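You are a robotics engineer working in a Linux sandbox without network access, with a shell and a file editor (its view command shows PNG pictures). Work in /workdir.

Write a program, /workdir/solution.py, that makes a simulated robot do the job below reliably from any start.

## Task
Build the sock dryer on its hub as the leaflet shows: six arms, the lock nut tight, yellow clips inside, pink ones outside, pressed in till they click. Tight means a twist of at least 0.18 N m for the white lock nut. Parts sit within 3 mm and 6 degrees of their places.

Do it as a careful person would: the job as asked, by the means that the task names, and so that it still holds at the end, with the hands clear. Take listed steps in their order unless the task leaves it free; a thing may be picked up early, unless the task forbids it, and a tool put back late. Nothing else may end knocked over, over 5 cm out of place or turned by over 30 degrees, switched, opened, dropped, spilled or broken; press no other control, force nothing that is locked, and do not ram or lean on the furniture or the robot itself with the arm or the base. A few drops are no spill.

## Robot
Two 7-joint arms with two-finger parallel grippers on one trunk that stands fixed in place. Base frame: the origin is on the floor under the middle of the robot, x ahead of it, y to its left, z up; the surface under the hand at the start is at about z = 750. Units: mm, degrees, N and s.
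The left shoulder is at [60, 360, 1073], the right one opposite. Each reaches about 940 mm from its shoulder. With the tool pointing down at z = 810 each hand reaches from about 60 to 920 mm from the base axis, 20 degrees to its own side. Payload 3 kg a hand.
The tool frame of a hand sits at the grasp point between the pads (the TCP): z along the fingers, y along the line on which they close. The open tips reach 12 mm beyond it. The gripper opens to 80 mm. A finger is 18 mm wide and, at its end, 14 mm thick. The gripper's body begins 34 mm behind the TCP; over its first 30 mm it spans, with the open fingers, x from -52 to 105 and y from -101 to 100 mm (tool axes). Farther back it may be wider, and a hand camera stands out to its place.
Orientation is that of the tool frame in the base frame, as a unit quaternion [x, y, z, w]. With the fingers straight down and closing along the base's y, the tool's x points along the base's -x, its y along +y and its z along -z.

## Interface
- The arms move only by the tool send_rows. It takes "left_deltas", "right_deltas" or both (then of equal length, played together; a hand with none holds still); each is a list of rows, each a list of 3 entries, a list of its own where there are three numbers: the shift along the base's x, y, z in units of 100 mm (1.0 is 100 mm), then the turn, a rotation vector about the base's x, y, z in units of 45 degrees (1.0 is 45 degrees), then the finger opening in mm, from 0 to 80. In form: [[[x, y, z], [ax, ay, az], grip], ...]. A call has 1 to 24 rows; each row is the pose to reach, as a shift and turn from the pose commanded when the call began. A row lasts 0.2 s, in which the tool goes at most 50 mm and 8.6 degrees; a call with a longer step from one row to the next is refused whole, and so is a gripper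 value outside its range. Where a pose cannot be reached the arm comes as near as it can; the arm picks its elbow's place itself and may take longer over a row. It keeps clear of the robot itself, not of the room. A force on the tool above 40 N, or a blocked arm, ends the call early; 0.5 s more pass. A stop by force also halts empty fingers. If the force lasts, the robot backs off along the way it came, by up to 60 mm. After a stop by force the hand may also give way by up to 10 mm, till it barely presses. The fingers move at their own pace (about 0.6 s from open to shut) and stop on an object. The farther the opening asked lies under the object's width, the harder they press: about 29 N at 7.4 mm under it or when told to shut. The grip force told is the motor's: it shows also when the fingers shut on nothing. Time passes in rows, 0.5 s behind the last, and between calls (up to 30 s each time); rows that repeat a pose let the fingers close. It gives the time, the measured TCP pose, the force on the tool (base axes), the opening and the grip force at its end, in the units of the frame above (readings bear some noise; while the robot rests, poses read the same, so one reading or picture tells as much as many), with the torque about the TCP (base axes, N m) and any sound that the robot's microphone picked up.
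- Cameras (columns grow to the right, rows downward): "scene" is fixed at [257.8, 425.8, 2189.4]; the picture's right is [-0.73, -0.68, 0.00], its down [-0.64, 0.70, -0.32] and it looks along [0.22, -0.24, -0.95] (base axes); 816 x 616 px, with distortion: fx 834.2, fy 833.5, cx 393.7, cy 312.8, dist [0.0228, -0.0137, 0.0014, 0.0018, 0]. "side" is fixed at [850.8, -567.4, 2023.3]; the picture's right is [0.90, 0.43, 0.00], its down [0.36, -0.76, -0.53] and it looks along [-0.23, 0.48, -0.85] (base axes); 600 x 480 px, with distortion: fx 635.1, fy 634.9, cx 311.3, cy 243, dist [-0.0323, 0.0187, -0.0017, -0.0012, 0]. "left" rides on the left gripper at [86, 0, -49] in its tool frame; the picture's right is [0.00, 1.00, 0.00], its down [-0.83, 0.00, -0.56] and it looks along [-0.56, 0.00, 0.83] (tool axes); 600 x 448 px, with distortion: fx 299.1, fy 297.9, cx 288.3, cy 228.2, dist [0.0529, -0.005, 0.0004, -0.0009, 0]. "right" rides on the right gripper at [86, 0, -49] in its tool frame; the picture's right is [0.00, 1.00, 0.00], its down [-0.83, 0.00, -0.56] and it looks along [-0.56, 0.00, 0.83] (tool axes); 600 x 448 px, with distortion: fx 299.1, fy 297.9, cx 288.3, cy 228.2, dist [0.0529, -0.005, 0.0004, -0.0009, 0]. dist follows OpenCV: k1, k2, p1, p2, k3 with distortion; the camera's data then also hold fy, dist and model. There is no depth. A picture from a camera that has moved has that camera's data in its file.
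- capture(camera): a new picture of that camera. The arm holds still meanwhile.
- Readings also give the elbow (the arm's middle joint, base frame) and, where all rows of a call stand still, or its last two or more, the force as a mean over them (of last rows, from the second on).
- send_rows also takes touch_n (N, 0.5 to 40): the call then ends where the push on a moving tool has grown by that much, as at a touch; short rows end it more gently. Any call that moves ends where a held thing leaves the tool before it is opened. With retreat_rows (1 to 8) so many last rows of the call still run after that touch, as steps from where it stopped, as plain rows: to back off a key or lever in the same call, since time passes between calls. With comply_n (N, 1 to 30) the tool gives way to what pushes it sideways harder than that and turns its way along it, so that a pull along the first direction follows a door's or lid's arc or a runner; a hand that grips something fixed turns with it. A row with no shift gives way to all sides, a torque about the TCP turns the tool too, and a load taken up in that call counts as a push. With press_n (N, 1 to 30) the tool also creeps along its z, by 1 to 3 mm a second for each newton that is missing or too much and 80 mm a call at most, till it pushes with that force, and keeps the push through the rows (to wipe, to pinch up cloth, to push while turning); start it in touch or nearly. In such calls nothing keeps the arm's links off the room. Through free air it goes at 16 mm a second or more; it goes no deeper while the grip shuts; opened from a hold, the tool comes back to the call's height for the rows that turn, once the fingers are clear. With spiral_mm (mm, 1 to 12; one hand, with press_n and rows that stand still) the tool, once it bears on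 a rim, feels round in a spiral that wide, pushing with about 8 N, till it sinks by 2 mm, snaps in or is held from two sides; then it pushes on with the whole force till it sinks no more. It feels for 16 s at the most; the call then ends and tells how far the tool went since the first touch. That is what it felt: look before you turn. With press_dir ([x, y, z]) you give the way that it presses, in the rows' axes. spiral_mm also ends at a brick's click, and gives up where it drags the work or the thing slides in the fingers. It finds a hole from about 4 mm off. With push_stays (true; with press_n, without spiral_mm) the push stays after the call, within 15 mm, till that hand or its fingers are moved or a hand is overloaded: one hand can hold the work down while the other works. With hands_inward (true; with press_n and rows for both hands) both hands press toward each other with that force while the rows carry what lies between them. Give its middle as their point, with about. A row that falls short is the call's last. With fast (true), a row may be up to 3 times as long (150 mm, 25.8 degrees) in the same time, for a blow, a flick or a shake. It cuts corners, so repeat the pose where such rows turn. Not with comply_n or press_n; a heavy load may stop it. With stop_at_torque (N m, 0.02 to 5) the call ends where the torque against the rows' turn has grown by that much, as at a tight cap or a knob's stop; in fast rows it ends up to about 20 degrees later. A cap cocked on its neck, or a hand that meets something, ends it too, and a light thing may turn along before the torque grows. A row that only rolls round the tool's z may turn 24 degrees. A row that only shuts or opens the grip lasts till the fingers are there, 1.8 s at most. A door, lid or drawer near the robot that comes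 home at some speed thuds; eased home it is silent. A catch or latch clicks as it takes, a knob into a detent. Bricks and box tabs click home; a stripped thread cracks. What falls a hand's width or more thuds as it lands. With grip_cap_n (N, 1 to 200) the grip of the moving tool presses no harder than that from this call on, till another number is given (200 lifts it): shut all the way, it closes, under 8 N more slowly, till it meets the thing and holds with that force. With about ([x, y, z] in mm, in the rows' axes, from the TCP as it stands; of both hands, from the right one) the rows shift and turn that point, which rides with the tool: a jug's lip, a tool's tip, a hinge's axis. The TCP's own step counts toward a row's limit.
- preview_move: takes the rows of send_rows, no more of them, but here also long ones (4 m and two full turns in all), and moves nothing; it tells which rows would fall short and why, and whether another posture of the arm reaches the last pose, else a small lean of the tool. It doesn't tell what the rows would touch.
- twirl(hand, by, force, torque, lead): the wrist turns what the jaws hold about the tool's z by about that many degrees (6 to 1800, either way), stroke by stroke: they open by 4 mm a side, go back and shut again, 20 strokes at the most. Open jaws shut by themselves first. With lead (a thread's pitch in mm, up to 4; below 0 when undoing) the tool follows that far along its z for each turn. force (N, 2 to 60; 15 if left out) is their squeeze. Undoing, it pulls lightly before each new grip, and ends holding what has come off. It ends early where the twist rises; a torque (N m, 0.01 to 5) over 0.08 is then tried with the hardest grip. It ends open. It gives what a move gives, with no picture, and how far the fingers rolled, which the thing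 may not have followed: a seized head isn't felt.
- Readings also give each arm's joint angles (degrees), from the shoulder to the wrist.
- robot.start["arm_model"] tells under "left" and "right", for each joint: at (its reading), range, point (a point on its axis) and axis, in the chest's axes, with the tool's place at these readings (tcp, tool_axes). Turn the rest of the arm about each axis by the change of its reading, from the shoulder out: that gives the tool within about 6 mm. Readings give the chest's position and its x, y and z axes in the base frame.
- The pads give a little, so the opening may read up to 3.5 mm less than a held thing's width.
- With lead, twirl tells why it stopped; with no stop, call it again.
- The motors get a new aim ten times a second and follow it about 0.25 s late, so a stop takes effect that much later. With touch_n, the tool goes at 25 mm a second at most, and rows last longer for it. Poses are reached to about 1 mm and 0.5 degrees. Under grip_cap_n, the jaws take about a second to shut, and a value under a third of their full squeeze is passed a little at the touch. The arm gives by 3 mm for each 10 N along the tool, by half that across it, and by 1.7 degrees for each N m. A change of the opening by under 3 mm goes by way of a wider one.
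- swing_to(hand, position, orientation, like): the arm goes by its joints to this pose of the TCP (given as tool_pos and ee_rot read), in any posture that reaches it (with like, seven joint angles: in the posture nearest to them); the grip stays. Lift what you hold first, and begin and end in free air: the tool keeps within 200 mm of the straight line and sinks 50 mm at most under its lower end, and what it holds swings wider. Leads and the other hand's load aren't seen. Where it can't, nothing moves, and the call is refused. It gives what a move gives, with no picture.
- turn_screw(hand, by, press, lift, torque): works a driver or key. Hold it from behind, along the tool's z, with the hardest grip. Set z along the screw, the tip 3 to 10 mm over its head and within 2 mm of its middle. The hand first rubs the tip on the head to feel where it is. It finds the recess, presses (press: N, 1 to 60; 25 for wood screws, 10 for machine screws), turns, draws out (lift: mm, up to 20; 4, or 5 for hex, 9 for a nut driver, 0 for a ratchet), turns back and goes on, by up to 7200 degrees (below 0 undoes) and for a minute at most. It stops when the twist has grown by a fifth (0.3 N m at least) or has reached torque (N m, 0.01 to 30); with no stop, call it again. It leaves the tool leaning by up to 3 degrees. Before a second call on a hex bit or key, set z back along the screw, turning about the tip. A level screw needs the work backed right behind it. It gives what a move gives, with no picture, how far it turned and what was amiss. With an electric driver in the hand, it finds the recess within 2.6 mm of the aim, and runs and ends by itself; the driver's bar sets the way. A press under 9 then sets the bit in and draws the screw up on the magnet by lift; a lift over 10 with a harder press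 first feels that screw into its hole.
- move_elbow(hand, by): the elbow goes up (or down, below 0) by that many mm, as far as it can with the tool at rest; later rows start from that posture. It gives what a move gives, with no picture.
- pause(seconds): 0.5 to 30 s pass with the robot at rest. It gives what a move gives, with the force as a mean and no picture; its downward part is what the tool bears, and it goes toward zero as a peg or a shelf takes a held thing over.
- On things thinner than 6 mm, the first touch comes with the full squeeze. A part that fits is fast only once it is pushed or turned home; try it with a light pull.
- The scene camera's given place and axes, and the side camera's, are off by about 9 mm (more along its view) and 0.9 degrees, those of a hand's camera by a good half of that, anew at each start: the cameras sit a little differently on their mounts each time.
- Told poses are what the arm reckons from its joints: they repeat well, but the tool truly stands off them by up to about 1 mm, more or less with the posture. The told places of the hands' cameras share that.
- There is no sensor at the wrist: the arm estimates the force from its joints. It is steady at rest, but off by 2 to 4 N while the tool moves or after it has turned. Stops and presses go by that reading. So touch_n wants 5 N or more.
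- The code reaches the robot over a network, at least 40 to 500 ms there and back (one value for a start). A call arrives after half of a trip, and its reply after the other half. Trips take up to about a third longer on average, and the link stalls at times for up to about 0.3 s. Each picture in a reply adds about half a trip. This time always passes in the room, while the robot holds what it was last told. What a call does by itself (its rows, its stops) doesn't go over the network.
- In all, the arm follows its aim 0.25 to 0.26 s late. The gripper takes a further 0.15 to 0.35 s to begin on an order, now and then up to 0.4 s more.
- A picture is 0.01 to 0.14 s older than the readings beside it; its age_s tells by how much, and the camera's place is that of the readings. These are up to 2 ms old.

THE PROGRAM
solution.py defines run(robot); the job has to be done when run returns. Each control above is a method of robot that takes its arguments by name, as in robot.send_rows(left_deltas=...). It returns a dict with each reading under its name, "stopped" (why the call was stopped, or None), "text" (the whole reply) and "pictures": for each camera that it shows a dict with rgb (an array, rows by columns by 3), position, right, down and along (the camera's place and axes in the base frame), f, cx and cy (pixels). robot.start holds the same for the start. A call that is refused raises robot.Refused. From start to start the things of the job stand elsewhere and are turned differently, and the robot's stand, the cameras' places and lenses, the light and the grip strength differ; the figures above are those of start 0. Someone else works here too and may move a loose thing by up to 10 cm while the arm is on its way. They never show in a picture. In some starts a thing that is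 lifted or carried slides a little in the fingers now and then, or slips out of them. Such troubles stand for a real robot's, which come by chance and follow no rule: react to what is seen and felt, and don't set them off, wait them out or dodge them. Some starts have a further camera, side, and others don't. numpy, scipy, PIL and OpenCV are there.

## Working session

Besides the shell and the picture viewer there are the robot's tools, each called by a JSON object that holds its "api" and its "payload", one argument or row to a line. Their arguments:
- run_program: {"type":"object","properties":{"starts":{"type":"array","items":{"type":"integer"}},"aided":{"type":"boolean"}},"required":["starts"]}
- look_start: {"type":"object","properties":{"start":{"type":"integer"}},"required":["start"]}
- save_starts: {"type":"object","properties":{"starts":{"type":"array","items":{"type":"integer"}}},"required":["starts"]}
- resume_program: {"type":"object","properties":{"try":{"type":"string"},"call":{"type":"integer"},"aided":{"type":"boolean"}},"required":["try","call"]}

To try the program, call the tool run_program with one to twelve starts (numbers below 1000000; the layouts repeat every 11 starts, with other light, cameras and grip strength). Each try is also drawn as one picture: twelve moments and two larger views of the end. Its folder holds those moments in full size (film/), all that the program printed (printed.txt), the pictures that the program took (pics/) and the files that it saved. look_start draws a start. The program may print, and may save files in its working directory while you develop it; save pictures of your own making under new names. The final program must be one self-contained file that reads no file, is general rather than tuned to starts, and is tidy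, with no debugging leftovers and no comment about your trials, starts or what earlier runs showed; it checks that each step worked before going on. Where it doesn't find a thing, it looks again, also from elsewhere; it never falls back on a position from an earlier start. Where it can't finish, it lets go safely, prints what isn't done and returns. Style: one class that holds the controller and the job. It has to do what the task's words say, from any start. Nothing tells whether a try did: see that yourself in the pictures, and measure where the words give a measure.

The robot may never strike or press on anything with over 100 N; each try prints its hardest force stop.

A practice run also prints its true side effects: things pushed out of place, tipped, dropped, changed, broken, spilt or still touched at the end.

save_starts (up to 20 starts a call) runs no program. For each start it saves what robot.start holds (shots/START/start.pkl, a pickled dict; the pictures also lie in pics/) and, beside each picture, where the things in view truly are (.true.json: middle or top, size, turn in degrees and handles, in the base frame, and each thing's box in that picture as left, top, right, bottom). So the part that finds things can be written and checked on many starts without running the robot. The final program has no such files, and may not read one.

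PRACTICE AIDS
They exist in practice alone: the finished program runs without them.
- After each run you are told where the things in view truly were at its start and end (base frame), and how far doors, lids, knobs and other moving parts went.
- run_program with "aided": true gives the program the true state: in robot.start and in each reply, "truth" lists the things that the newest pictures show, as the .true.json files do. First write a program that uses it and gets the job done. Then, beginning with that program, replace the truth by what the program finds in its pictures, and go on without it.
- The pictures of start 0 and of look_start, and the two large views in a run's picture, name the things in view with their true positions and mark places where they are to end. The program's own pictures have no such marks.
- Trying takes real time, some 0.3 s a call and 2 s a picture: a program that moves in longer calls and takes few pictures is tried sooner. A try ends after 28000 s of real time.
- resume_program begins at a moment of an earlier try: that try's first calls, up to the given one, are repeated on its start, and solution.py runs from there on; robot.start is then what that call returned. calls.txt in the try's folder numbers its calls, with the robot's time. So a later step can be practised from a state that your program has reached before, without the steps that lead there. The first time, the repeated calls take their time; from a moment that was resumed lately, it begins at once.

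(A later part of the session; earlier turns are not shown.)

View /tmp/m1.png

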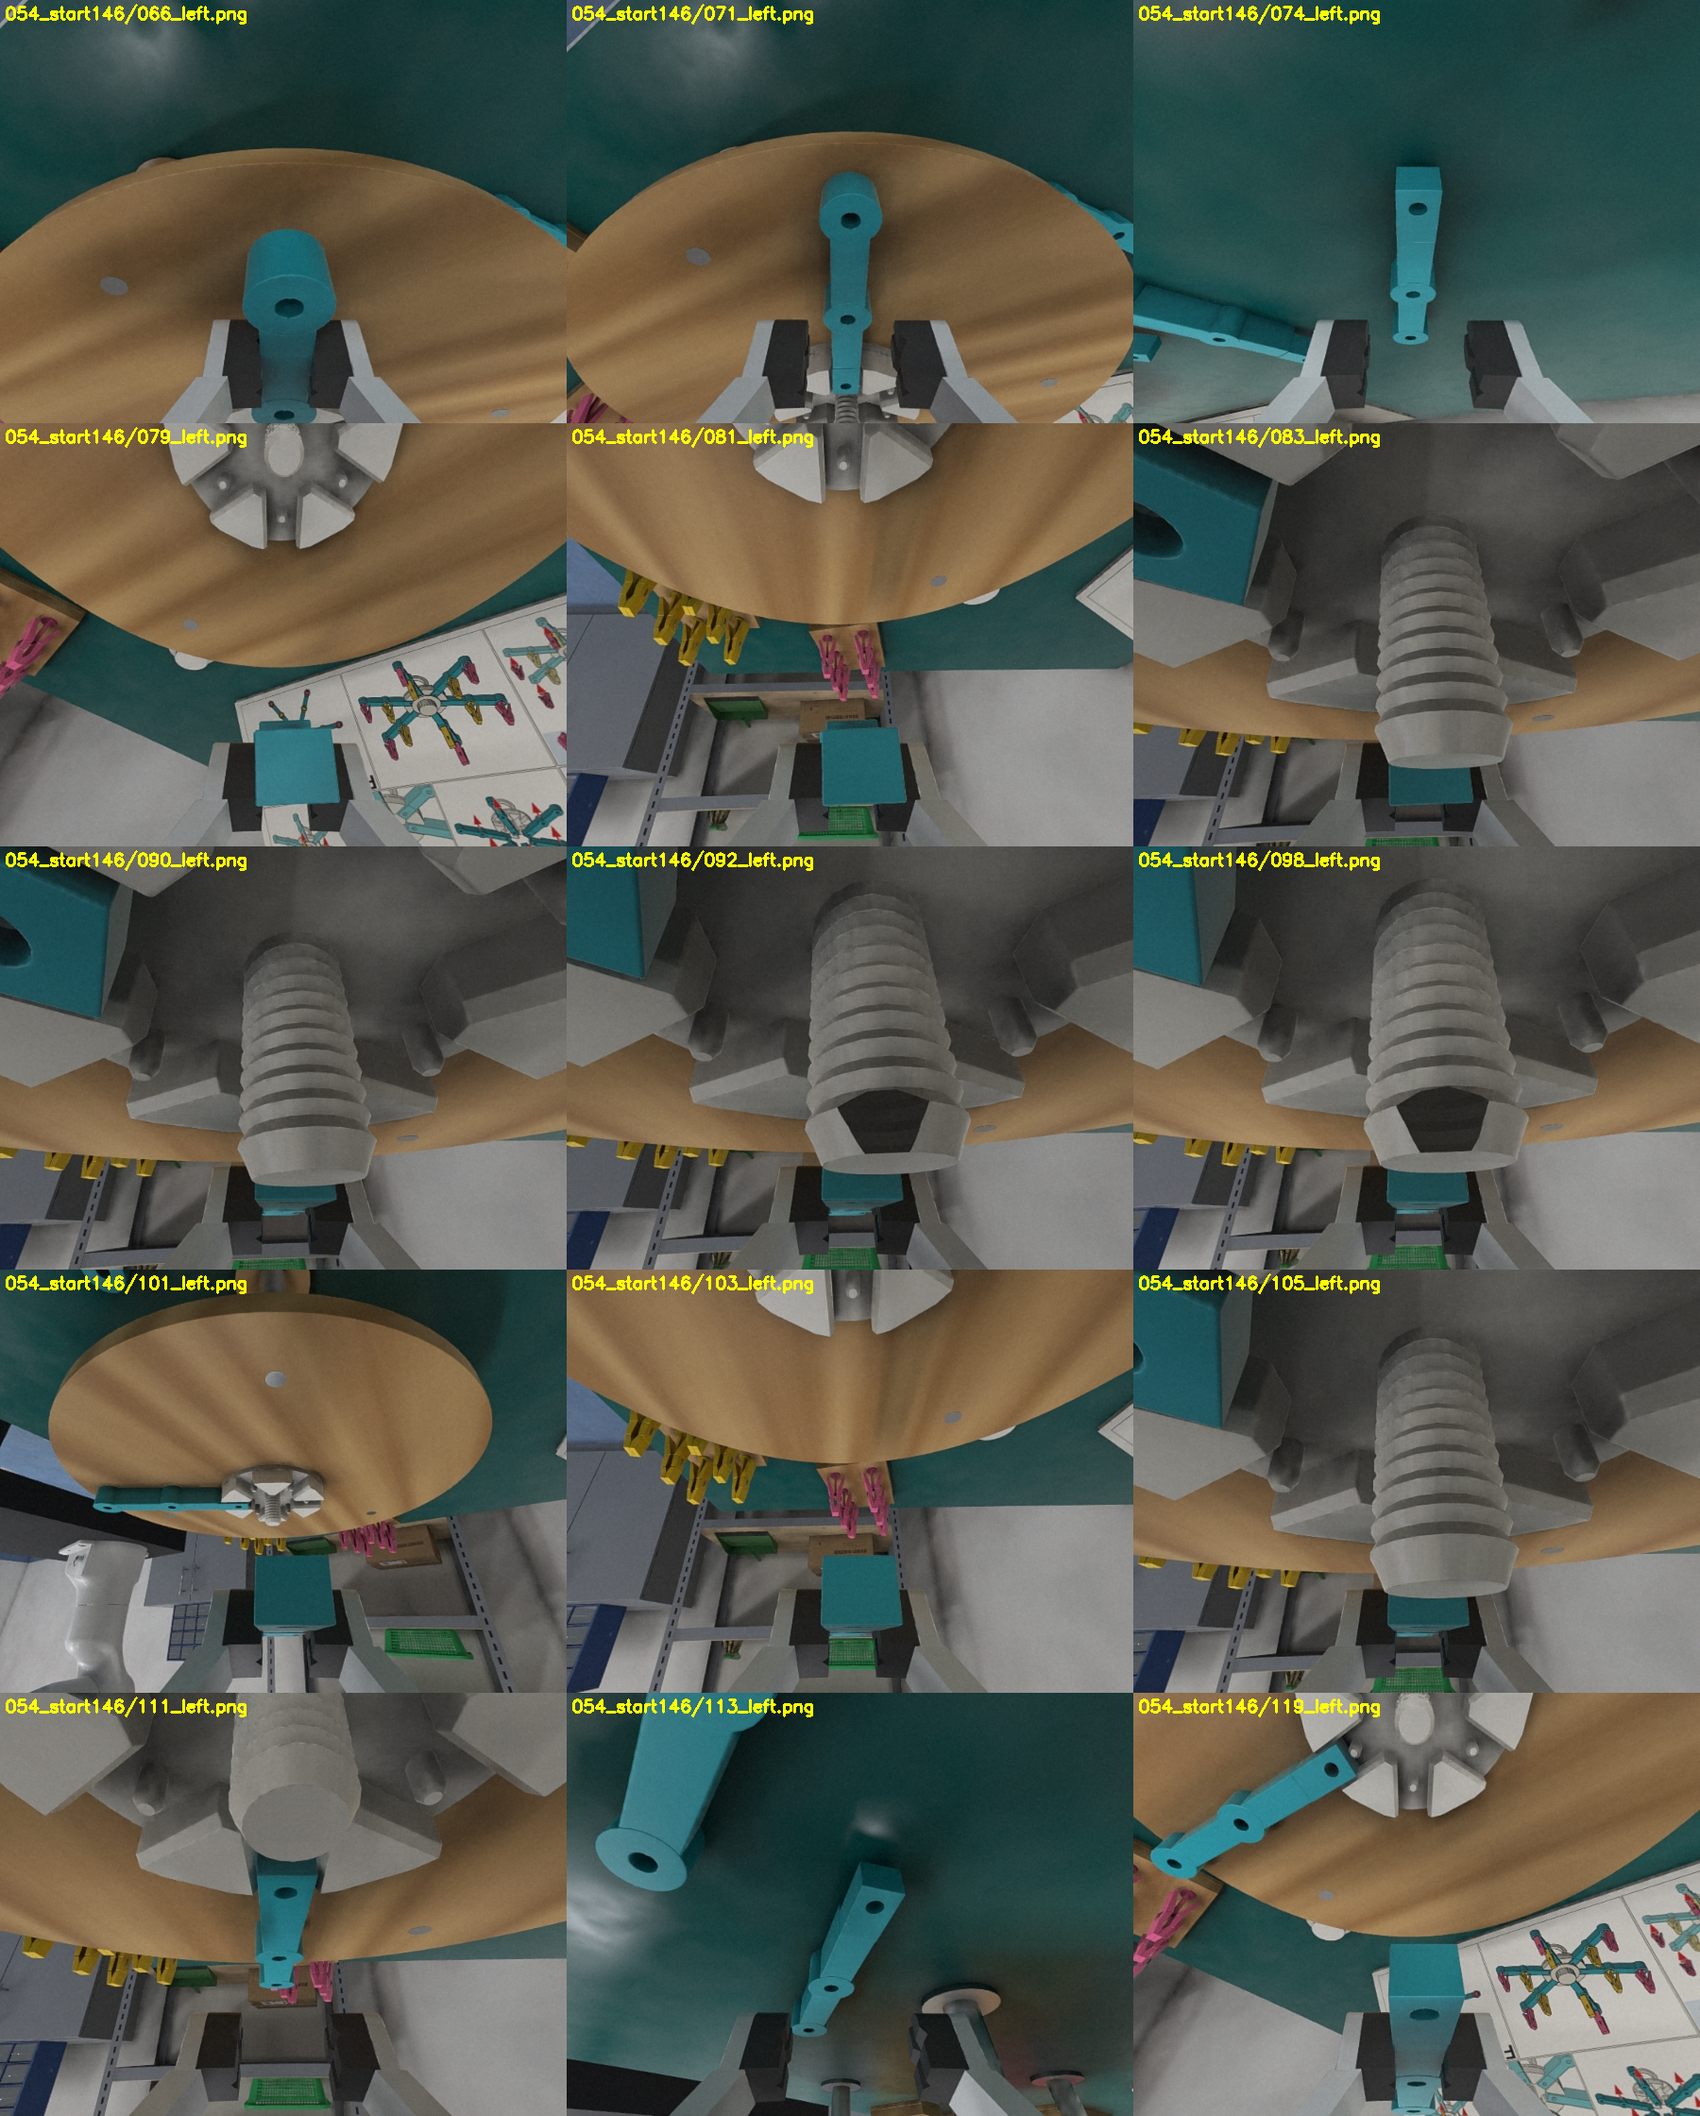

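```bash
cd /workdir; cat src/c_vision.py | sed -n 1,260p; grep -n "ARM\|PIN\|SNUG" src/b_models.py src/a_geom.py
```

```text
# ---------------------------------------------------------------- pictures

WOOD_TINT, MAT_TINT, WHITE_TINT = (0.225, -0.39), (-0.76, -0.035), (0.02, -0.035)
CLIPPED = 247  # a colour channel this bright may be cut off


def make_shot(picture, mount=None):
    """A picture with its camera. mount corrects the told pose of the camera."""
    told = shift(*picture["position"])
    left, _, right = np.linalg.svd(np.array([picture["right"], picture["down"], picture["along"]], float).T)
    told[:3, :3] = left @ right
    rgb = cv2.GaussianBlur(np.asarray(picture["rgb"], np.float32), (0, 0), 0.7)
    return SimpleNamespace(told=told, pose=told if mount is None else told @ mount, rgb=rgb, masks={},
                           focal=np.array([picture["f"], picture.get("fy", picture["f"])], float),
                           centre=np.array([picture["cx"], picture["cy"]], float),
                           dist=np.r_[picture.get("dist", []), np.zeros(5)][:5],
                           hidden=np.zeros(rgb.shape[:2], np.uint8))


def project(shot, points):
    local = (np.asarray(points, float) - shot.pose[:3, 3]) @ shot.pose[:3, :3]
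    depth = np.maximum(local[..., 2], 1e-3)
    x, y = np.clip(local[..., 0] / depth, -2, 2), np.clip(local[..., 1] / depth, -2, 2)
    k1, k2, p1, p2, k3 = shot.dist
    r = np.minimum(x * x + y * y, 2.5)
    gain = 1 + r * (k1 + r * (k2 + r * k3))
    bent = [x * gain + 2 * p1 * x * y + p2 * (r + 2 * x * x), y * gain + p1 * (r + 2 * y * y) + 2 * p2 * x * y]
    return np.stack(bent, -1) * shot.focal + shot.centre


def sample(image, pixels, outside=0):
    """The image at a list or a grid of pixels."""
    grid = np.asarray(pixels, np.float32)
    if grid.ndim == 2:
        return sample(image, grid[None], outside)[0] if len(grid) else np.zeros((0,) + image.shape[2:])
    return cv2.remap(image, grid, None, cv2.INTER_LINEAR, borderValue=outside)


def silhouette(shot, shape, pose, grow=0):
    mask = np.zeros(shot.hidden.shape, np.uint8)
    for corners in shape.solids:
        points = apply(pose, corners)
        ahead = (points - shot.pose[:3, 3]) @ shot.pose[:3, 2] > 5
        if ahead.sum() > 2:
            hull = cv2.convexHull((project(shot, points[ahead]) * 8).astype(np.int32))
            cv2.fillConvexPoly(mask, hull, 1, shift=3)
    return cv2.dilate(mask, np.ones((2 * grow + 1,) * 2, np.uint8)) if grow else mask


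def match_edges(shot, shape, pose, reach, colour=None):
    """Looks across each visible edge for its place in the picture, up to reach pixels away.

    With a colour it takes only the outline and looks for the end of that colour's mask."""
    index, outline = visible_edges(shape, apply(inverse(pose), shot.pose[:3, 3]))
    if colour:
        index = index[outline]
    points = apply(pose, shape.points[index])
    pixels = project(shot, points)
    keep = np.all((pixels > 6) & (pixels < np.array(shot.hidden.shape[::-1]) - 7), 1)
    keep &= sample(shot.hidden, pixels, 1) == 0
    index, points, pixels = index[keep], points[keep], pixels[keep]
    along = unit(project(shot, points + 0.2 * shape.along[index] @ pose[:3, :3].T) - pixels)
    across = along[:, ::-1] * [1, -1]
    outward = project(shot, points + 0.2 * (shape.first + shape.second)[index] @ pose[:3, :3].T) - pixels
    across[(across * outward).sum(1) < 0] *= -1
    found = SimpleNamespace(shot=shot, points=shape.points[index], across=across, pixels=pixels, weight=np.zeros(0))
    if not len(index):
        return found
    steps = np.arange(-reach - 1.5, reach + 1.6, 0.5)
    grid = pixels[:, None] + steps[None, :, None] * across[:, None]
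    image = shot.masks[colour] if colour else shot.rgb
    profile = sum(sample(image, grid + side * along[:, None]) for side in (-0.8, 0.8)) / 2
    slope = profile[:, :-2] - profile[:, 2:]
    slope = (slope[:, :-2] + 2 * slope[:, 1:-1] + slope[:, 2:]) / 4
    strength = np.maximum(slope, 0) * 60 if colour else np.linalg.norm(slope, axis=2)
    before, middle, after = strength[:, :-2], strength[:, 1:-1], strength[:, 2:]
    steps = steps[3:-3]
    merit = np.where((middle >= before) & (middle > after) & (middle > 3.5),
                     np.sqrt(middle) * np.exp(-0.5 * (steps / reach) ** 2), 0)
    at = np.arange(len(index)), merit.argmax(1)
    bend = np.minimum(before[at] - 2 * middle[at] + after[at], -1e-6)
    offset = steps[at[1]] + np.clip(0.25 * (before[at] - after[at]) / bend, -0.25, 0.25)
    found.pixels = pixels + offset[:, None] * across
    found.weight = np.where(merit[at] > 0, np.minimum(middle[at] / 15, 1), 0)
    return found


def misfit(found, pose):
    return ((project(found.shot, apply(pose, found.points)) - found.pixels) * found.across).sum(1)


def improve(residuals, weight, guess, spread, scale, rounds=2):
    """Robust Gauss-Newton steps; spread is how far each unknown is expected to lie from zero."""
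    prior = 1 / np.asarray(spread, float) ** 2
    for _ in range(rounds):
        error = residuals(guess)
        slopes = np.array([residuals(guess + step) - error for step in 0.01 * np.eye(len(guess))]) / 0.01
        weighted = slopes * weight / (1 + (error / scale) ** 2)
        guess = guess - np.linalg.solve(weighted @ slopes.T + np.diag(prior), weighted @ error + prior * guess)
    return guess


def fit(shots, shape, pose, frame, spread, colour=None, coarse=(), fine=(3, 2, 2)):
    """Moves a shape along and about the axes of frame till its edges lie on those of the pictures.

    Returns the pose and the share of its edges that the pictures confirm."""
    rest, change = inverse(frame) @ pose, np.zeros(6)
    for reach, mask in [(reach, colour) for reach in coarse] + [(reach, None) for reach in fine]:
        found = [match_edges(shot, shape, frame @ from_vector(change) @ rest, reach, mask) for shot in shots]
        weight = np.concatenate([each.weight for each in found])
        if len(weight) < 12:
            return pose, 0.0

        def residuals(vector):
            moved = frame @ from_vector(vector) @ rest
            return np.concatenate([misfit(each, moved) for each in found])

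        change = improve(residuals, weight, change, spread, reach / 3)
    agreement = np.exp(-0.5 * (residuals(change) / 0.8) ** 2) * (weight > 0)
    return frame @ from_vector(change) @ rest, float(agreement.mean())


def tints(shot):
    """Logarithms of red and of blue over green, which shade and exposure hardly change."""
    red, green, blue = np.log(shot.rgb + 3).transpose(2, 0, 1)
    return red - green, blue - green


def colour_cast(shot):
    """The camera's colour cast: roughly the one that brings out wood, mat and white, finely by the first two."""
    lit = (shot.rgb[..., 1] > 30) & (shot.rgb.max(2) < CLIPPED)
    seen, steps = np.stack(tints(shot), -1)[lit][::40], np.arange(-0.39, 0.4, 0.03)
    casts = np.array(list(product(steps, steps)))
    expected = casts[:, None] + [WOOD_TINT, MAT_TINT, WHITE_TINT]
    counts = cKDTree(seen).query_ball_point(expected, 0.06, return_length=True)
    rough = casts[np.argmax(np.log(counts + 20).sum(1) - 8 * (casts ** 2).sum(1))]
    red, blue = (seen - rough).T
    wood = (red > 0.1) & (red < 0.4) & (blue < -0.22) & (blue > -0.65)
    mat = (red < -0.55) & (np.abs(blue + 0.05) < 0.17)
    return rough + [np.median(red[wood]) - WOOD_TINT[0] if wood.sum() > 75 else 0.0,
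                    np.median(blue[mat]) - MAT_TINT[1] if mat.sum() > 375 else np.nan]


def add_masks(shot, cast, on_wood=False):
    """Sorts the pixels by colour. Where wood is known to be the background, any cool tint is teal.

    Where a channel is clipped its tint tells little, and the other channels decide."""
    red, blue = (tint - offset for tint, offset in zip(tints(shot), cast))
    bright, (full_red, full_green, full_blue) = shot.rgb.max(2), (shot.rgb > CLIPPED).transpose(2, 0, 1)
    teal = (red < -0.5) & (blue > 0.025) & (bright > 20) | (red < -0.3) & ((blue > 0.04) & (bright > 140) | full_blue)
    yellow = (blue < -0.42 - 1.2 * red) & (blue < -0.6) | (blue < -0.25 - 2.2 * red) & (blue < -0.42) & (bright > 170)
    grey = (np.abs(red) < 0.12) & (np.abs(blue) < 0.16)
    masks = {"wood": ((red > 0.1) | full_red) & (red < 0.45) & (blue < -0.2) & (blue > -0.7),
             "mat": (red < -0.25) & (blue < 0.025) & (blue > -0.2),
             "teal": teal & (blue < 0.22) | on_wood & (red < -0.22),
             "white": grey & (bright > 55) | full_green & full_blue & (red > -0.12),
             "yellow": np.where(full_red, blue < -0.5, red > 0) & (red < 0.36) & yellow & (bright > 25),
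             "pink": (red > 0.36) & (blue > -0.08) & (bright > 30) | full_red & ~full_green & (blue > 0.1)}
    shot.masks = {name: mask.astype(np.float32) for name, mask in masks.items()}


def coverage(shot, shape, pose, colour):
    """Of a shape's silhouette: the share in view, the share of that in colour, and the colour round it."""
    pixels = project(shot, apply(pose, shape.points))
    in_view = float(np.mean(sample(shot.hidden, pixels, 1) == 0))
    if in_view == 0:
        return 0.0, 0.0, 1.0
    inside = silhouette(shot, shape, pose)
    around = cv2.dilate(inside, np.ones((9, 9), np.uint8)) - cv2.dilate(inside, np.ones((3, 3), np.uint8))
    shares = [cv2.mean(shot.masks[colour], area & ~shot.hidden)[0] for area in (inside, around)]
    return in_view, *shares


def sight_lines(shot, pixels):
    matrix = np.array([[shot.focal[0], 0, shot.centre[0]], [0, shot.focal[1], shot.centre[1]], [0, 0, 1]])
    flat = cv2.undistortPoints(np.asarray(pixels, float).reshape(-1, 1, 2), matrix, shot.dist)[:, 0]
    return unit(np.c_[flat, np.ones(len(flat))]) @ shot.pose[:3, :3].T


def ground(shot, pixels, z):
    """Where the sight lines of pixels meet the level z, at most 2.5 m away."""
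    rays = sight_lines(shot, pixels)
    length = np.minimum((z - shot.pose[2, 3]) / np.minimum(rays[:, 2], -1e-3), 2500)
    return shot.pose[:3, 3] + rays * length[:, None]


def shadow(shot, shape, pose):
    """The coarse silhouette of a large shape, which may reach behind the camera."""
    rows, columns = shot.hidden.shape
    pixels = np.stack(np.meshgrid(np.arange(1.5, columns, 4), np.arange(1.5, rows, 4)), -1)
    eye = apply(inverse(pose), shot.pose[:3, 3])
    mask = blocked(shape, eye, eye + sight_lines(shot, pixels) @ pose[:3, :3], np.inf).reshape(pixels.shape[:2])
    return cv2.dilate(cv2.resize(mask.astype(np.uint8), (columns, rows)), np.ones((5, 5), np.uint8))


def vote(shots, colour, levels, low, high, size, cell=2.0, most=8):
    """Places between the corners low and high where, seen from above, a bar of this size has the colour.

    Returns (score, pose) pairs, the best first."""
    length, width = size
    half = int((length / 2 + 22) / cell) + 1
    xs, ys = (np.arange(a - half * cell, b + half * cell, cell) for a, b in zip(low[:2], high[:2]))
    grid = np.stack(np.meshgrid(xs, ys, [0.0], indexing="ij"), -1)[:, :, 0]
    evidence = np.zeros(grid.shape[:2] + (2,), np.float32)
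    for shot, z in product(shots, levels):
        pixels = project(shot, grid + [0, 0, z])
        known = sample(shot.hidden, pixels, 1) == 0
        evidence += np.dstack([sample(shot.masks[colour], pixels) * known, known]) / len(levels)
    dx, dy = np.mgrid[-half:half + 1, -half:half + 1] * cell
    yaws = np.arange(0, 180, 7.5) if length > width else [0.0]
    scores = []
    for yaw in np.radians(yaws):
        along, across = dx * np.cos(yaw) + dy * np.sin(yaw), dy * np.cos(yaw) - dx * np.sin(yaw)
        distance = np.hypot(np.maximum(np.abs(along) - (length - width) / 2, 0), across) - width / 2
        shares = []
        for area in (distance < 0, (distance > 7) & (distance < 20)):
            mean = cv2.filter2D(evidence, -1, (area / area.sum()).astype(np.float32), borderType=cv2.BORDER_CONSTANT)
            shares.append(mean[..., 0] / np.maximum(mean[..., 1] + 0.05, 0.6))
        scores.append(shares[0] - shares[1])
    best, which = np.max(scores, 0), np.argmax(scores, 0)
    places = []
    while len(places) < most and best.max() > 0.3:
        at = np.unravel_index(best.argmax(), best.shape)
        pose = shift(*grid[at][:2], np.mean(levels)) @ turn("z", yaws[which[at]])
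        places.append((float(best[at]), pose))
        local = apply(inverse(pose), grid)
        best[np.hypot(np.maximum(np.abs(local[..., 0]) - 0.6 * (length - width), 0), local[..., 1]) < width + 8] = 0
    return places


def slot_yaw(shot, frame, radii):
    """How far the hub's slots, empty or with arms in them, are turned in a frame: the wedges are redder."""
    angles = np.radians(np.arange(0, 360, 0.5))
    circle = np.c_[np.cos(angles), np.sin(angles), np.zeros(len(angles))]
    red = sum(sample(shot.rgb, project(shot, apply(frame, radius * circle)))[:, 0] for radius in radii)
    return np.degrees(np.angle(-(red * np.exp(6j * angles)).sum())) / 6


def find_leaflet(shots, jig):
    """The leaflet's pose: white along the border of its face, the mat before and beside its foot."""
    shots = [SimpleNamespace(**{**vars(shot), "hidden": shot.hidden | shadow(shot, STAND, jig)}) for shot in shots]
    paper = np.vstack([leaflet_face(np.linspace(-200, 200, 11), (8, 25)), leaflet_face((-203, 203), (50, 90, 140))])
    mat = np.vstack([box((-10, -25), np.linspace(-200, 200, 11), [0]), box((-2, 5, 12), (-232, 232), [0])])
    yaw, out, aside, best = 0.0, 270.0, 0.0, 0.0
    foot = shift(*jig[:3, 3]) @ shift(z=-JIG_HEIGHT)
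    for yaws, outs, asides in ((np.arange(-48, 49, 4), np.arange(-180, 181, 10), np.arange(-240, 241, 20)),
                               (np.arange(-4, 4.1, 1), np.arange(-12, 13, 3), np.arange(-40, 41, 5))):
        offsets = box(out + outs, aside + asides, [0])
        for angle in yaw + yaws:
            score = 0
            for colour, points in (("white", paper), ("mat", mat)):
                places = apply(foot @ turn("z", angle), offsets[:, None] + points)
                votes = seen = 0
                for shot in shots:
                    pixels = project(shot, places)
                    known = sample(shot.hidden, pixels, 1) == 0
                    votes, seen = votes + known * (2 * sample(shot.masks[colour], pixels) - 1), seen + known
                score = score + (votes / np.maximum(seen, 1)).mean(1) / 2
            if score.max() > best:
src/b_models.py:10:ARM_RADIUS, PIN_RADIUS, ARM_TOP, ROOT_TOP = 85.0, 29.0, 15.5, 15.9
src/b_models.py:26:LOOSE, FLAT, SNUG = (12, 12, 12, 25, 25, 25), (8, 8, 0.01, 0.01, 0.01, 25), (0.8, 0.8, 0.01, 0.01, 0.01, 3)
src/b_models.py:52:    solids = [box((-64, -39), (-7, 7), (3.9, ROOT_TOP)), box((-39, 52), (-7, 7), (0, ARM_TOP)),
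src/b_models.py:53:              drum(10.45, 0, ARM_TOP), drum(10.45, 0, ARM_TOP, 52)]
src/b_models.py:54:    holes = [(2.8, 3.9, ROOT_TOP, -56), (3.2, 0, ARM_TOP, 0), (3.2, 0, ARM_TOP, 52)]
src/b_models.py:110:ARM_SITES = [site((-24, 0, 11.7), 90, 14, skew=45), site((26, 0, 11.7), 90, 14, cost=15, skew=30),
src/b_models.py:115:ARM_SITES += [site((along, 0, ARM_TOP / 2), 0, ARM_TOP, cost=20, tilt=90, skew=skew, seats=False)
src/b_models.py:132:                           size=(126, 15), yaws=(0, 180), sites=ARM_SITES, alike=(0,), hover=20.0,
src/b_models.py:147:    arms = [seat("arm", turn("z", angle) @ shift(ARM_RADIUS)) for angle in range(0, 360, 60)]
src/b_models.py:148:    clips = [seat(name, shift(along, 0, ARM_TOP), arm) for name, along in HOLE_AT.items() for arm in arms]
src/b_models.py:154:    return pose @ shift(PIN_RADIUS - ARM_RADIUS) @ turn("z", angle) @ shift(ARM_RADIUS - PIN_RADIUS)
```

```bash
cd /workdir; cat src/b_models.py; sed -n 328,352p src/c_vision.py; sed -n 95,218p src/d_kin.py; cat runs/054_start146/pics/083_left.json
```

```text
# ---------------------------------------------------------------- the kit and the hand

TABLE_Z = 750.0
FREE_Z = TABLE_Z + 320  # a tool at this height clears everything on the bench
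JIG_HEIGHT, JIG_RADIUS, JIG_THICKNESS = 78.0, 157.0, 12.0  # the round stand that carries the hub
STUD_TOP, THREAD_LEAD = 31.7, 2.5
NUT_TORQUE = 0.34  # N m; leaves room over 0.18 for the error of the wrist's estimate
NUT_DRAG = 1.2  # how far the nut swings the arms about their pins as it is screwed down
ARM_RADIUS, PIN_RADIUS, ARM_TOP, ROOT_TOP = 85.0, 29.0, 15.5, 15.9
PERCH = shift(62) @ turn("y", 4.4) @ shift(-62)  # how an arm lies whose root rests on top of its pin
HOLE_AT = {"yellow": 0.0, "pink": 52.0}  # along an arm
PEG_LENGTH, RACK_TOP = 9.0, 16.0
TOLERANCE = 3.0  # how far a part may sit off its place
STRAY = 2.0  # an arm whose outer hole stands farther aside than this is straightened

HANDS = {"left": 1, "right": -1}
DOWN = turn("y", 180)
PAD, APPROACH = shift(z=3), shift(z=-40)  # in the tool frame: the middle of the pads, the stop before a grasp
MEETING = shift(470, 0, TABLE_Z + JIG_HEIGHT + 210)  # where one hand passes a part to the other
LIMB_RADIUS = 62.0
SLIDE = 20.0  # how far a part can slide down between the fingers and still be held
SIGHT = 520.0  # how far a hand's camera makes out a part

# How far a fit may move a pose along and about three axes: freely, on a level, or within the play of a seat.
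LOOSE, FLAT, SNUG = (12, 12, 12, 25, 25, 25), (8, 8, 0.01, 0.01, 0.01, 25), (0.8, 0.8, 0.01, 0.01, 0.01, 3)

# Ever wider choices of grasps; spare scales the margins kept to obstacles and to the ends of the joints.
PLAIN = SimpleNamespace(pitches=(12, 24), skews=(), spare=1.0)
USUAL = SimpleNamespace(pitches=(12, 24, 34, 44), skews=(15, 30, 45), spare=1.0)
TIGHT = SimpleNamespace(pitches=(6, 12, 18, 24, 30, 37, 44, 50, 56, 64), skews=(10, 20, 30, 38, 45), spare=0.3)

DETOUR = 60.0  # what it costs a plan to set a part down on the way
PATIENCE = 20  # steps in a row that may pass without progress
MOST_CORRECTIONS = 24  # of crooked arms
SETBACKS = (RuntimeError, ValueError, cv2.error)  # a step that went wrong, or a picture that could not be read


def hub_shape(*stand):
    """The origin is on the top of the round stand; x runs along a slot."""
    outline = [(21.1, 2.0, 14.9), (41.5, 13.8, 14.9), (43.0, 8.0, 14.9)]
    outline += [(x, y, z) for x, y in ((19.4, 2.8), (40.7, 15.1), (43.0, 8.0)) for z in (3.9, 11.2)]
    wedge = [(x, side * y, z) for x, y, z in outline for side in (1, -1)]
    stud = np.vstack([drum(6.75, 3.9, STUD_TOP - 1.5), ring(5.45, STUD_TOP)])
    solids = [*stand, drum(44, 0, 3.9, sides=48), stud]
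    solids += [apply(turn("z", 30 + 60 * k), wedge) for k in range(6)]
    return make_shape(solids, [(apply(turn("z", 60 * k), ring(1.45, 13, 29, 8)), 1) for k in range(6)], 3.0)


def arm_shape():
    """The origin is under the inner hole; x points to the outer end."""
    solids = [box((-64, -39), (-7, 7), (3.9, ROOT_TOP)), box((-39, 52), (-7, 7), (0, ARM_TOP)),
              drum(10.45, 0, ARM_TOP), drum(10.45, 0, ARM_TOP, 52)]
    holes = [(2.8, 3.9, ROOT_TOP, -56), (3.2, 0, ARM_TOP, 0), (3.2, 0, ARM_TOP, 52)]
    return make_shape(solids, [(ring(radius, z, x, 16), side) for radius, low, high, x in holes
                               for z, side in ((low, -1), (high, 1))])


def clip_shape():
    """The origin is under the collar, the peg points down and the tails spread along x."""
    def slab(outline):
        return np.array([(x, y, z) for x, z in outline for y in (-6, 6)], float)

    tail = ((11.4, 7.5), (8.4, 7.5), (1, 28), (1, 29.5), (6.6, 29.5))
    solids = [slab([(side * x, z) for x, z in tail]) for side in (1, -1)]
    solids += [slab([(side * x, z) for x, z in ((6.6, 29.5), (6, 41.5), (3.4, 54)) for side in (1, -1)]),
               drum(6.5, 0, 2, sides=20), drum(1.8, 2, 29.5, sides=12),
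               np.vstack([drum(2.9, 3 - PEG_LENGTH, 0, sides=12), ring(1.8, -PEG_LENGTH, sides=12)])]
    return make_shape(solids, spacing=1.5)


def leaflet_face(across, up):
    """Points on the leaflet's sloping face. The origin is the middle of its foot."""
    return np.array([(0.47 * b, a, 0.883 * b) for a in across for b in up])


def patch(half, z, spacing):
    steps = np.arange(-half, half + 0.1, spacing)
    return box(steps, steps, [z])


def hand_boxes(opening):
    """Lower and upper corners, in the tool frame, of boxes round the fingers (six) and the hand."""
    finger = np.array([[(-9, 0, -6), (9, 14, 12)], [(-10, 8, -16), (10, 21, -6)], [(-11, 12, -34), (11, 26, -16)]])
    finger = finger + [0, opening / 2, 0]
    body = [[(-22, -102, -112), (22, 101, -34)], [(-52, -16, -82), (-22, 16, -49)],
            [(68, -16, -84), (106, 16, -49)], [(22, -6, -98), (75, 6, -68)], [(-46, -46, -260), (46, 46, -108)]]
    return np.concatenate([finger, np.sort(finger * [1, -1, 1], axis=1), body])


def site(point, yaw, width, cost=0, tilt=0, slack=16, lean=90, skew=0, play=0, rolls=(), over=2.5, seats=True):
    """A place to grip a part, the fingers closing along yaw and tilt from slack more than its width.

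    The hand may lean by up to lean, and come in askew by up to skew, or rolled; shutting it then turns the part, all
    but the play. The fingertips stay over what the part lies on. seats tells whether it can be mounted from this grip.
    """
    return SimpleNamespace(point=point, axis=(turn("z", yaw) @ turn("y", tilt))[:3, 0], width=width, cost=cost,
                           slack=slack, lean=lean, skew=skew, play=play, rolls=rolls, over=over, seats=seats)


HUB = hub_shape()
JIG = hub_shape(drum(JIG_RADIUS, -JIG_THICKNESS, 0, sides=96))
STAND = make_shape([drum(JIG_RADIUS, -JIG_THICKNESS, 0)], spacing=20.0)
LEG_TOPS = np.array([turn("z", angle) @ shift(125) for angle in (30, 150, 270)])
LEGS = make_shape([apply(top, drum(radius, -JIG_HEIGHT, high)) for top in LEG_TOPS
                   for radius, high in ((8.5, -JIG_THICKNESS), (22, 3 - JIG_HEIGHT))], spacing=5.0)
CLIP = clip_shape()
LEAFLET = make_shape([np.vstack([box((0, 180), (-211, 211), [0]), leaflet_face((-211, 211), [304])])], spacing=8.0)
NUT = make_shape([drum(29, 0, 3.2, sides=48), drum(17.9, 3.2, 20.2, sides=36)])
ARM_SITES = [site((-24, 0, 11.7), 90, 14, skew=45), site((26, 0, 11.7), 90, 14, cost=15, skew=30),
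             site((-50, 0, 11.7), 90, 14, cost=25, skew=20, seats=False),
             site((0, 0, 11.7), 90, 21, cost=30, skew=45, play=15, seats=False),
             site((52, 0, 11.7), 90, 21, cost=35, skew=20, play=15, seats=False),
             site((-36, 0, 11.7), 90, 14, cost=60, skew=45, seats=False), site((-0.8, 0, 8), 0, 126.5, seats=False)]
ARM_SITES += [site((along, 0, ARM_TOP / 2), 0, ARM_TOP, cost=20, tilt=90, skew=skew, seats=False)
              for along, skew in ((-24, 45), (0, 45), (26, 30), (52, 0))]
# Across its taper (yaw 0) a clip needs the flat of the pads, or it is squeezed out.
CLIP_SITES = [site((0, 0, 38 + higher), yaw, width, cost + 3 * higher, slack=10, lean=90 if yaw else 37, play=play)
              for higher in (0, 5)
              for yaw, width, cost, play in ((90, 12, 0, 0), (0, 13, 15, 0), (43, 17.5, 35, 5), (137, 17.5, 35, 5))]
CLIP_SITES += [site((0, 0, 14), 90, 12, cost=20, skew=20, seats=False), site((0, 0, 8), 0, 22.8, cost=20, seats=False),
               site((0, 0, 30), 90, 12, cost=30, skew=45, seats=False),
               site((0, 0, 35), 0, 13.5, cost=30, lean=37, skew=38, seats=False),
               site((0, 0, 22.5), 0, 63, cost=50, tilt=90, skew=10, play=10, slack=12, seats=False)]
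NUT_SITES = [site((0, 0, 15), yaw, 36, rolls=(-12, -7, 7, 12), over=3.5) for yaw in range(0, 180, 15)]
NUT_SITES += [site((0, 0, 1.6), yaw, 58, cost=40, seats=False) for yaw in range(0, 180, 15)]
CLIP_TRAITS = dict(shape=CLIP, count=6, stands=RACK_TOP, middle=(0, 0, 27), size=(12, 12), yaws=(0, 60, 120),
                   sites=CLIP_SITES, alike=(0, 180), hover=17.0,
                   lies=[np.eye(4), turn("x", 90), turn("y", 99), turn("x", 180)])
KINDS = {
    "arm": SimpleNamespace(name="arm", shape=arm_shape(), colour="teal", count=6, stands=0.0, middle=(-1, 0, 8),
                           size=(126, 15), yaws=(0, 180), sites=ARM_SITES, alike=(0,), hover=20.0,
                           lies=[turn("x", roll) for roll in (0, 90, 180, 270)]),
    "nut": SimpleNamespace(name="lock nut", shape=NUT, colour="white", count=1, stands=0.0, middle=(0, 0, 8),
                           size=(50, 50), yaws=(0,), alike=range(0, 360, 30), hover=14.0,
                           sites=NUT_SITES, lies=[turn("x", roll) for roll in (0, 123, 180)]),
    "yellow": SimpleNamespace(name="yellow clip", colour="yellow", **CLIP_TRAITS),
    "pink": SimpleNamespace(name="pink clip", colour="pink", **CLIP_TRAITS),
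}


def make_seats():
    """The places of the parts in the leaflet's order, each relative to the hub or to the arm on another seat."""
    def seat(name, local, base=None):
        return SimpleNamespace(kind=KINDS[name], local=local, base=base, part=None, final=True, cost=0.0, swings=0)

    arms = [seat("arm", turn("z", angle) @ shift(ARM_RADIUS)) for angle in range(0, 360, 60)]
    clips = [seat(name, shift(along, 0, ARM_TOP), arm) for name, along in HOLE_AT.items() for arm in arms]
    return arms + [seat("nut", shift(z=STUD_TOP))] + clips


def swung(pose, angle):
    """An arm's pose, turned about its pin."""
    return pose @ shift(PIN_RADIUS - ARM_RADIUS) @ turn("z", angle) @ shift(ARM_RADIUS - PIN_RADIUS)
    return from_vector(guess[:6]), jig @ shift(*guess[6:9]) @ turn("z", guess[11])


def refit(shots, kind, guesses, spread, frame=None, coarse=(8, 5, 3)):
    """The best fit of a part from several first guesses: its pose, and a score from 0 to 1."""
    best = guesses[0], 0.0
    for guess in guesses:
        about = shift(*apply(guess, kind.middle)) if frame is None else frame
        pose, agreement = fit(shots, kind.shape, guess, about, spread, kind.colour, coarse, (2, 2))
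        in_view, coloured, _ = np.transpose([coverage(shot, kind.shape, pose, kind.colour) for shot in shots])
        score = agreement * np.average(coloured, weights=in_view + 1e-6)
        if score > best[1]:
            best = pose, score
    return best


def perched(shot, pose):
    """Whether an arm that is seen at about this pose has its root on top of the pin."""
    kind = KINDS["arm"]
    level, tilted = (refit([shot], kind, [pose @ shift(out) @ tilt for out in (-2, 0, 2)], SNUG, pose, coarse=())[1]
                     for tilt in (np.eye(4), PERCH))
    return tilted > max(level + 0.1, 0.55)


def guess_lies(shots, evidence, kind, point, count=16):
    for _ in range(3):
        out = apply(pose, (0, 0, (wrist - chain.tool[:3, 3]) @ chain.tool[:3, 2])) - shoulder
        along = out @ pose[:3, 2]
        across = np.linalg.norm(out - along * pose[:3, 2]) - np.linalg.norm(np.cross(flange - wrist, chain.axes[6]))
        length = np.hypot(along, across)
        pose = shift(*(np.clip(length, 0.42 * span, span) - length) * unit(out[:2])) @ pose
    return pose


def route(chain, start, end, joints, goal):
    """Rows along a straight line, the tool turning as it would if the joints went evenly to their goal."""
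    def poses(steps):
        frames = np.tile(np.eye(4), (len(steps), 1, 1))
        frames[:, :3, :3] = forward(chain, joints + np.outer(steps, goal - joints))[0]
        frames = frames @ [between(frames[0].T @ start, frames[-1].T @ end, step) for step in steps]
        frames[:, :3, 3] = start[:3, 3] + np.outer(steps, (end - start)[:3, 3])
        return frames

    rough = poses(np.linspace(0, 1, 7))
    angle = 6.2 * max(gap(a, b)[1] for a, b in zip(rough, rough[1:]))
    return [within_reach(chain, pose) for pose in poses([0, *shares(gap(start, end)[0], angle, 44)])]


def limb_centres(chain, joints):
    """Centres of balls of LIMB_RADIUS that cover the wrist and the forearm."""
    _, _, points, axes = forward(chain, joints)
    wrist, back = points[:, 5], unit(points[:, 3] - points[:, 5])
    return np.stack([wrist + along * back + aside * axes[:, 5]
                     for along, aside in ((0, 0), (0, 65), (0, -65), (90, 65), (90, -65), (180, 0), (270, 0))], 1)


def racked(part):
    """Whether a clip stands in a hole of its rack."""
    return bool(part.kind.stands) and part.pose[2, 2] > 0.98 and abs(part.pose[2, 3] - TABLE_Z - RACK_TOP) < 3


def support(part):
    """The height of what a part rests on."""
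    return TABLE_Z + RACK_TOP if racked(part) else max(apply(part.pose, part.kind.shape.points)[:, 2].min(), TABLE_Z)


def grasps(kind, pose, floor, choice):
    """The ways to grip a part that lies at this pose, from a PLAIN, USUAL or TIGHT choice.

    Each has the tool's pose, the way out from it, and hold: the part's pose in the shut hand."""
    for place, sign in product(kind.sites, (1, -1)):
        closing, centre = sign * pose[:3, :3] @ place.axis, shift(*apply(pose, place.point))
        slope = 90 - angle_between(closing, (0, 0, 1))
        if abs(slope) > 46 or place.width > 70 or centre[2, 3] < floor + place.over or choice is PLAIN and place.cost:
            continue
        down, level = unit(closing[2] * closing - [0, 0, 1]), np.eye(4)
        level[:3, :3] = np.c_[np.cross(closing, down), closing, down]
        pitches = [0] + [side * pitch for pitch in choice.pitches if pitch <= place.lean for side in (1, -1)]
        twists = [(0, 0)] + [(side * skew, 0) for skew in choice.skews if skew <= place.skew for side in (1, -1)]
        if choice is not PLAIN:
            twists += [(0, roll) for roll in (place.rolls if abs(slope) < 10 or place.play else [slope])]
        for pitch, (skew, roll) in product(pitches, twists):
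            slant, askew = np.radians(np.abs([pitch, skew]))
            opening = min(80, (place.width + place.slack) / np.cos(askew) + (24 - place.play) * np.tan(askew))
            square = level @ turn("y", pitch) @ inverse(PAD)
            tool = level @ turn("x", roll) @ inverse(level) @ square
            lowest = apply(centre @ tool, box((-9, 9), (-opening / 2 - 14, opening / 2 + 14), [12]))[:, 2].min()
            raised = centre @ shift(z=max(9 * (np.cos(slant) + np.sin(slant) - 1), floor + place.over - lowest))
            shut = raised @ turn("z", np.clip(skew, -place.play, place.play)) @ square
            tool = raised @ turn("z", skew) @ tool
            if (raised - centre)[2, 3] < 11.5:
                yield SimpleNamespace(pose=tool, hold=inverse(shut) @ pose, opening=opening, site=place,
                                      twist=abs(skew) + abs(roll), way=(stop_before(tool) - tool)[:3, 3],
                                      seats=place.seats and not roll and not (kind is KINDS["nut"] and pitch),
                                      cost=place.cost + 0.4 * abs(pitch) + 0.012 * pitch ** 2 + 1.2 * abs(skew)
                                      + 4 * abs(roll) + abs(slope - roll) * (abs(slope) > 10))


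def takeovers(kind, hold, width):
    """The grasps, in a part's frame, by which a second hand can take it out of this hold and then mount it."""
    first = hand_boxes(width + 14)
    for grasp in grasps(kind, np.eye(4), 0, USUAL):
        if grasp.seats and not grasp.twist and not grasp.site.play and (hold @ grasp.pose)[2, 2] < 0.35:
            second, room = hand_boxes(grasp.opening), 30.0
            for pose in (hold @ grasp.pose @ shift(z=-back) for back in (0, 30, 60, 100)):
                if room > 6:
                    room = min(room, box_distance(apply(pose, np.vstack(box_points(second, 6))), first),
                               box_distance(apply(inverse(pose), np.vstack(box_points(first, 6))), second))
            if room > 6:
                grasp.cost += 3 * max(20 - room, 0)
                yield grasp


def pushes(kind, pose, floor):
    """The ways to push a lying part across or along: the point touched, at the fingertips' height, the direction."""
    for place, sign in product(kind.sites, (1, -1)):
        direction = sign * pose[:3, :3] @ place.axis
        if abs(direction[2]) < 0.3:
            direction = unit(direction * [1, 1, 0])
            yield np.r_[(apply(pose, place.point) - direction * place.width / 2)[:2], floor + place.over + 1], direction


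def pokes(kind, pose, floor):
    """Like pushes, but from every side against the top of a part, which tips over one that leans on something."""
    points = apply(pose, kind.shape.cloud)
    level = max(points[:, 2].max() - 16, floor + 4.5)
    top = points[points[:, 2] > level]
    for angle in range(0, 360, 30):
        frame = shift(*top.mean(0)[:2], level) @ turn("z", angle)
        ahead, aside, _ = apply(inverse(frame), top).T
        yield apply(frame, (ahead[np.abs(aside) < 15].min(initial=0), 0, 0)), frame[:3, 0]


def pushing(touch, direction):
    """Tool poses, turned and leaning every way, whose shut fingertips bear on a point along a direction."""
    leans = [*product(range(-36, 37, 12), (-14, 0, 14)), (46, 0), (53, 0)]
    tools = np.array([turn("z", yaw) @ DOWN @ turn("y", pitch) @ turn("x", roll)
                      for yaw, (pitch, roll) in product(range(0, 360, 20), leans)])
    tips = box((-9, 9), (-14, 14), (0, 12)) @ tools[:, :3, :3].transpose(0, 2, 1)
    tools[:, :3, 3] = touch - (tips @ direction).max(1)[:, None] * direction
    tools[:, 2, 3] -= tips[..., 2].min(1)
    return tools


def pushed(kind, pose, touch, push):
    """About where a push at one point leaves a part."""
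    lever = (touch - apply(pose, kind.middle)) * [1, 1, 0]
    angle = np.degrees(np.arctan2(np.cross(lever, push)[2], kind.size[0] ** 2 / 14 + lever @ lever))
    return shift(*touch + push) @ turn("z", angle) @ shift(*-touch) @ pose
{"position": [670.6, -61.9, 868.1], "right": [0.9998, -0.0098, 0.0165], "down": [-0.0192, -0.5109, 0.8594], "along": [-0.0, -0.8596, -0.511], "f": 299.1, "cx": 288.3, "cy": 228.2, "fy": 297.9, "dist": [0.0529, -0.005, 0.0004, -0.0009, 0], "model": "radial", "age_s": 0.044}
```

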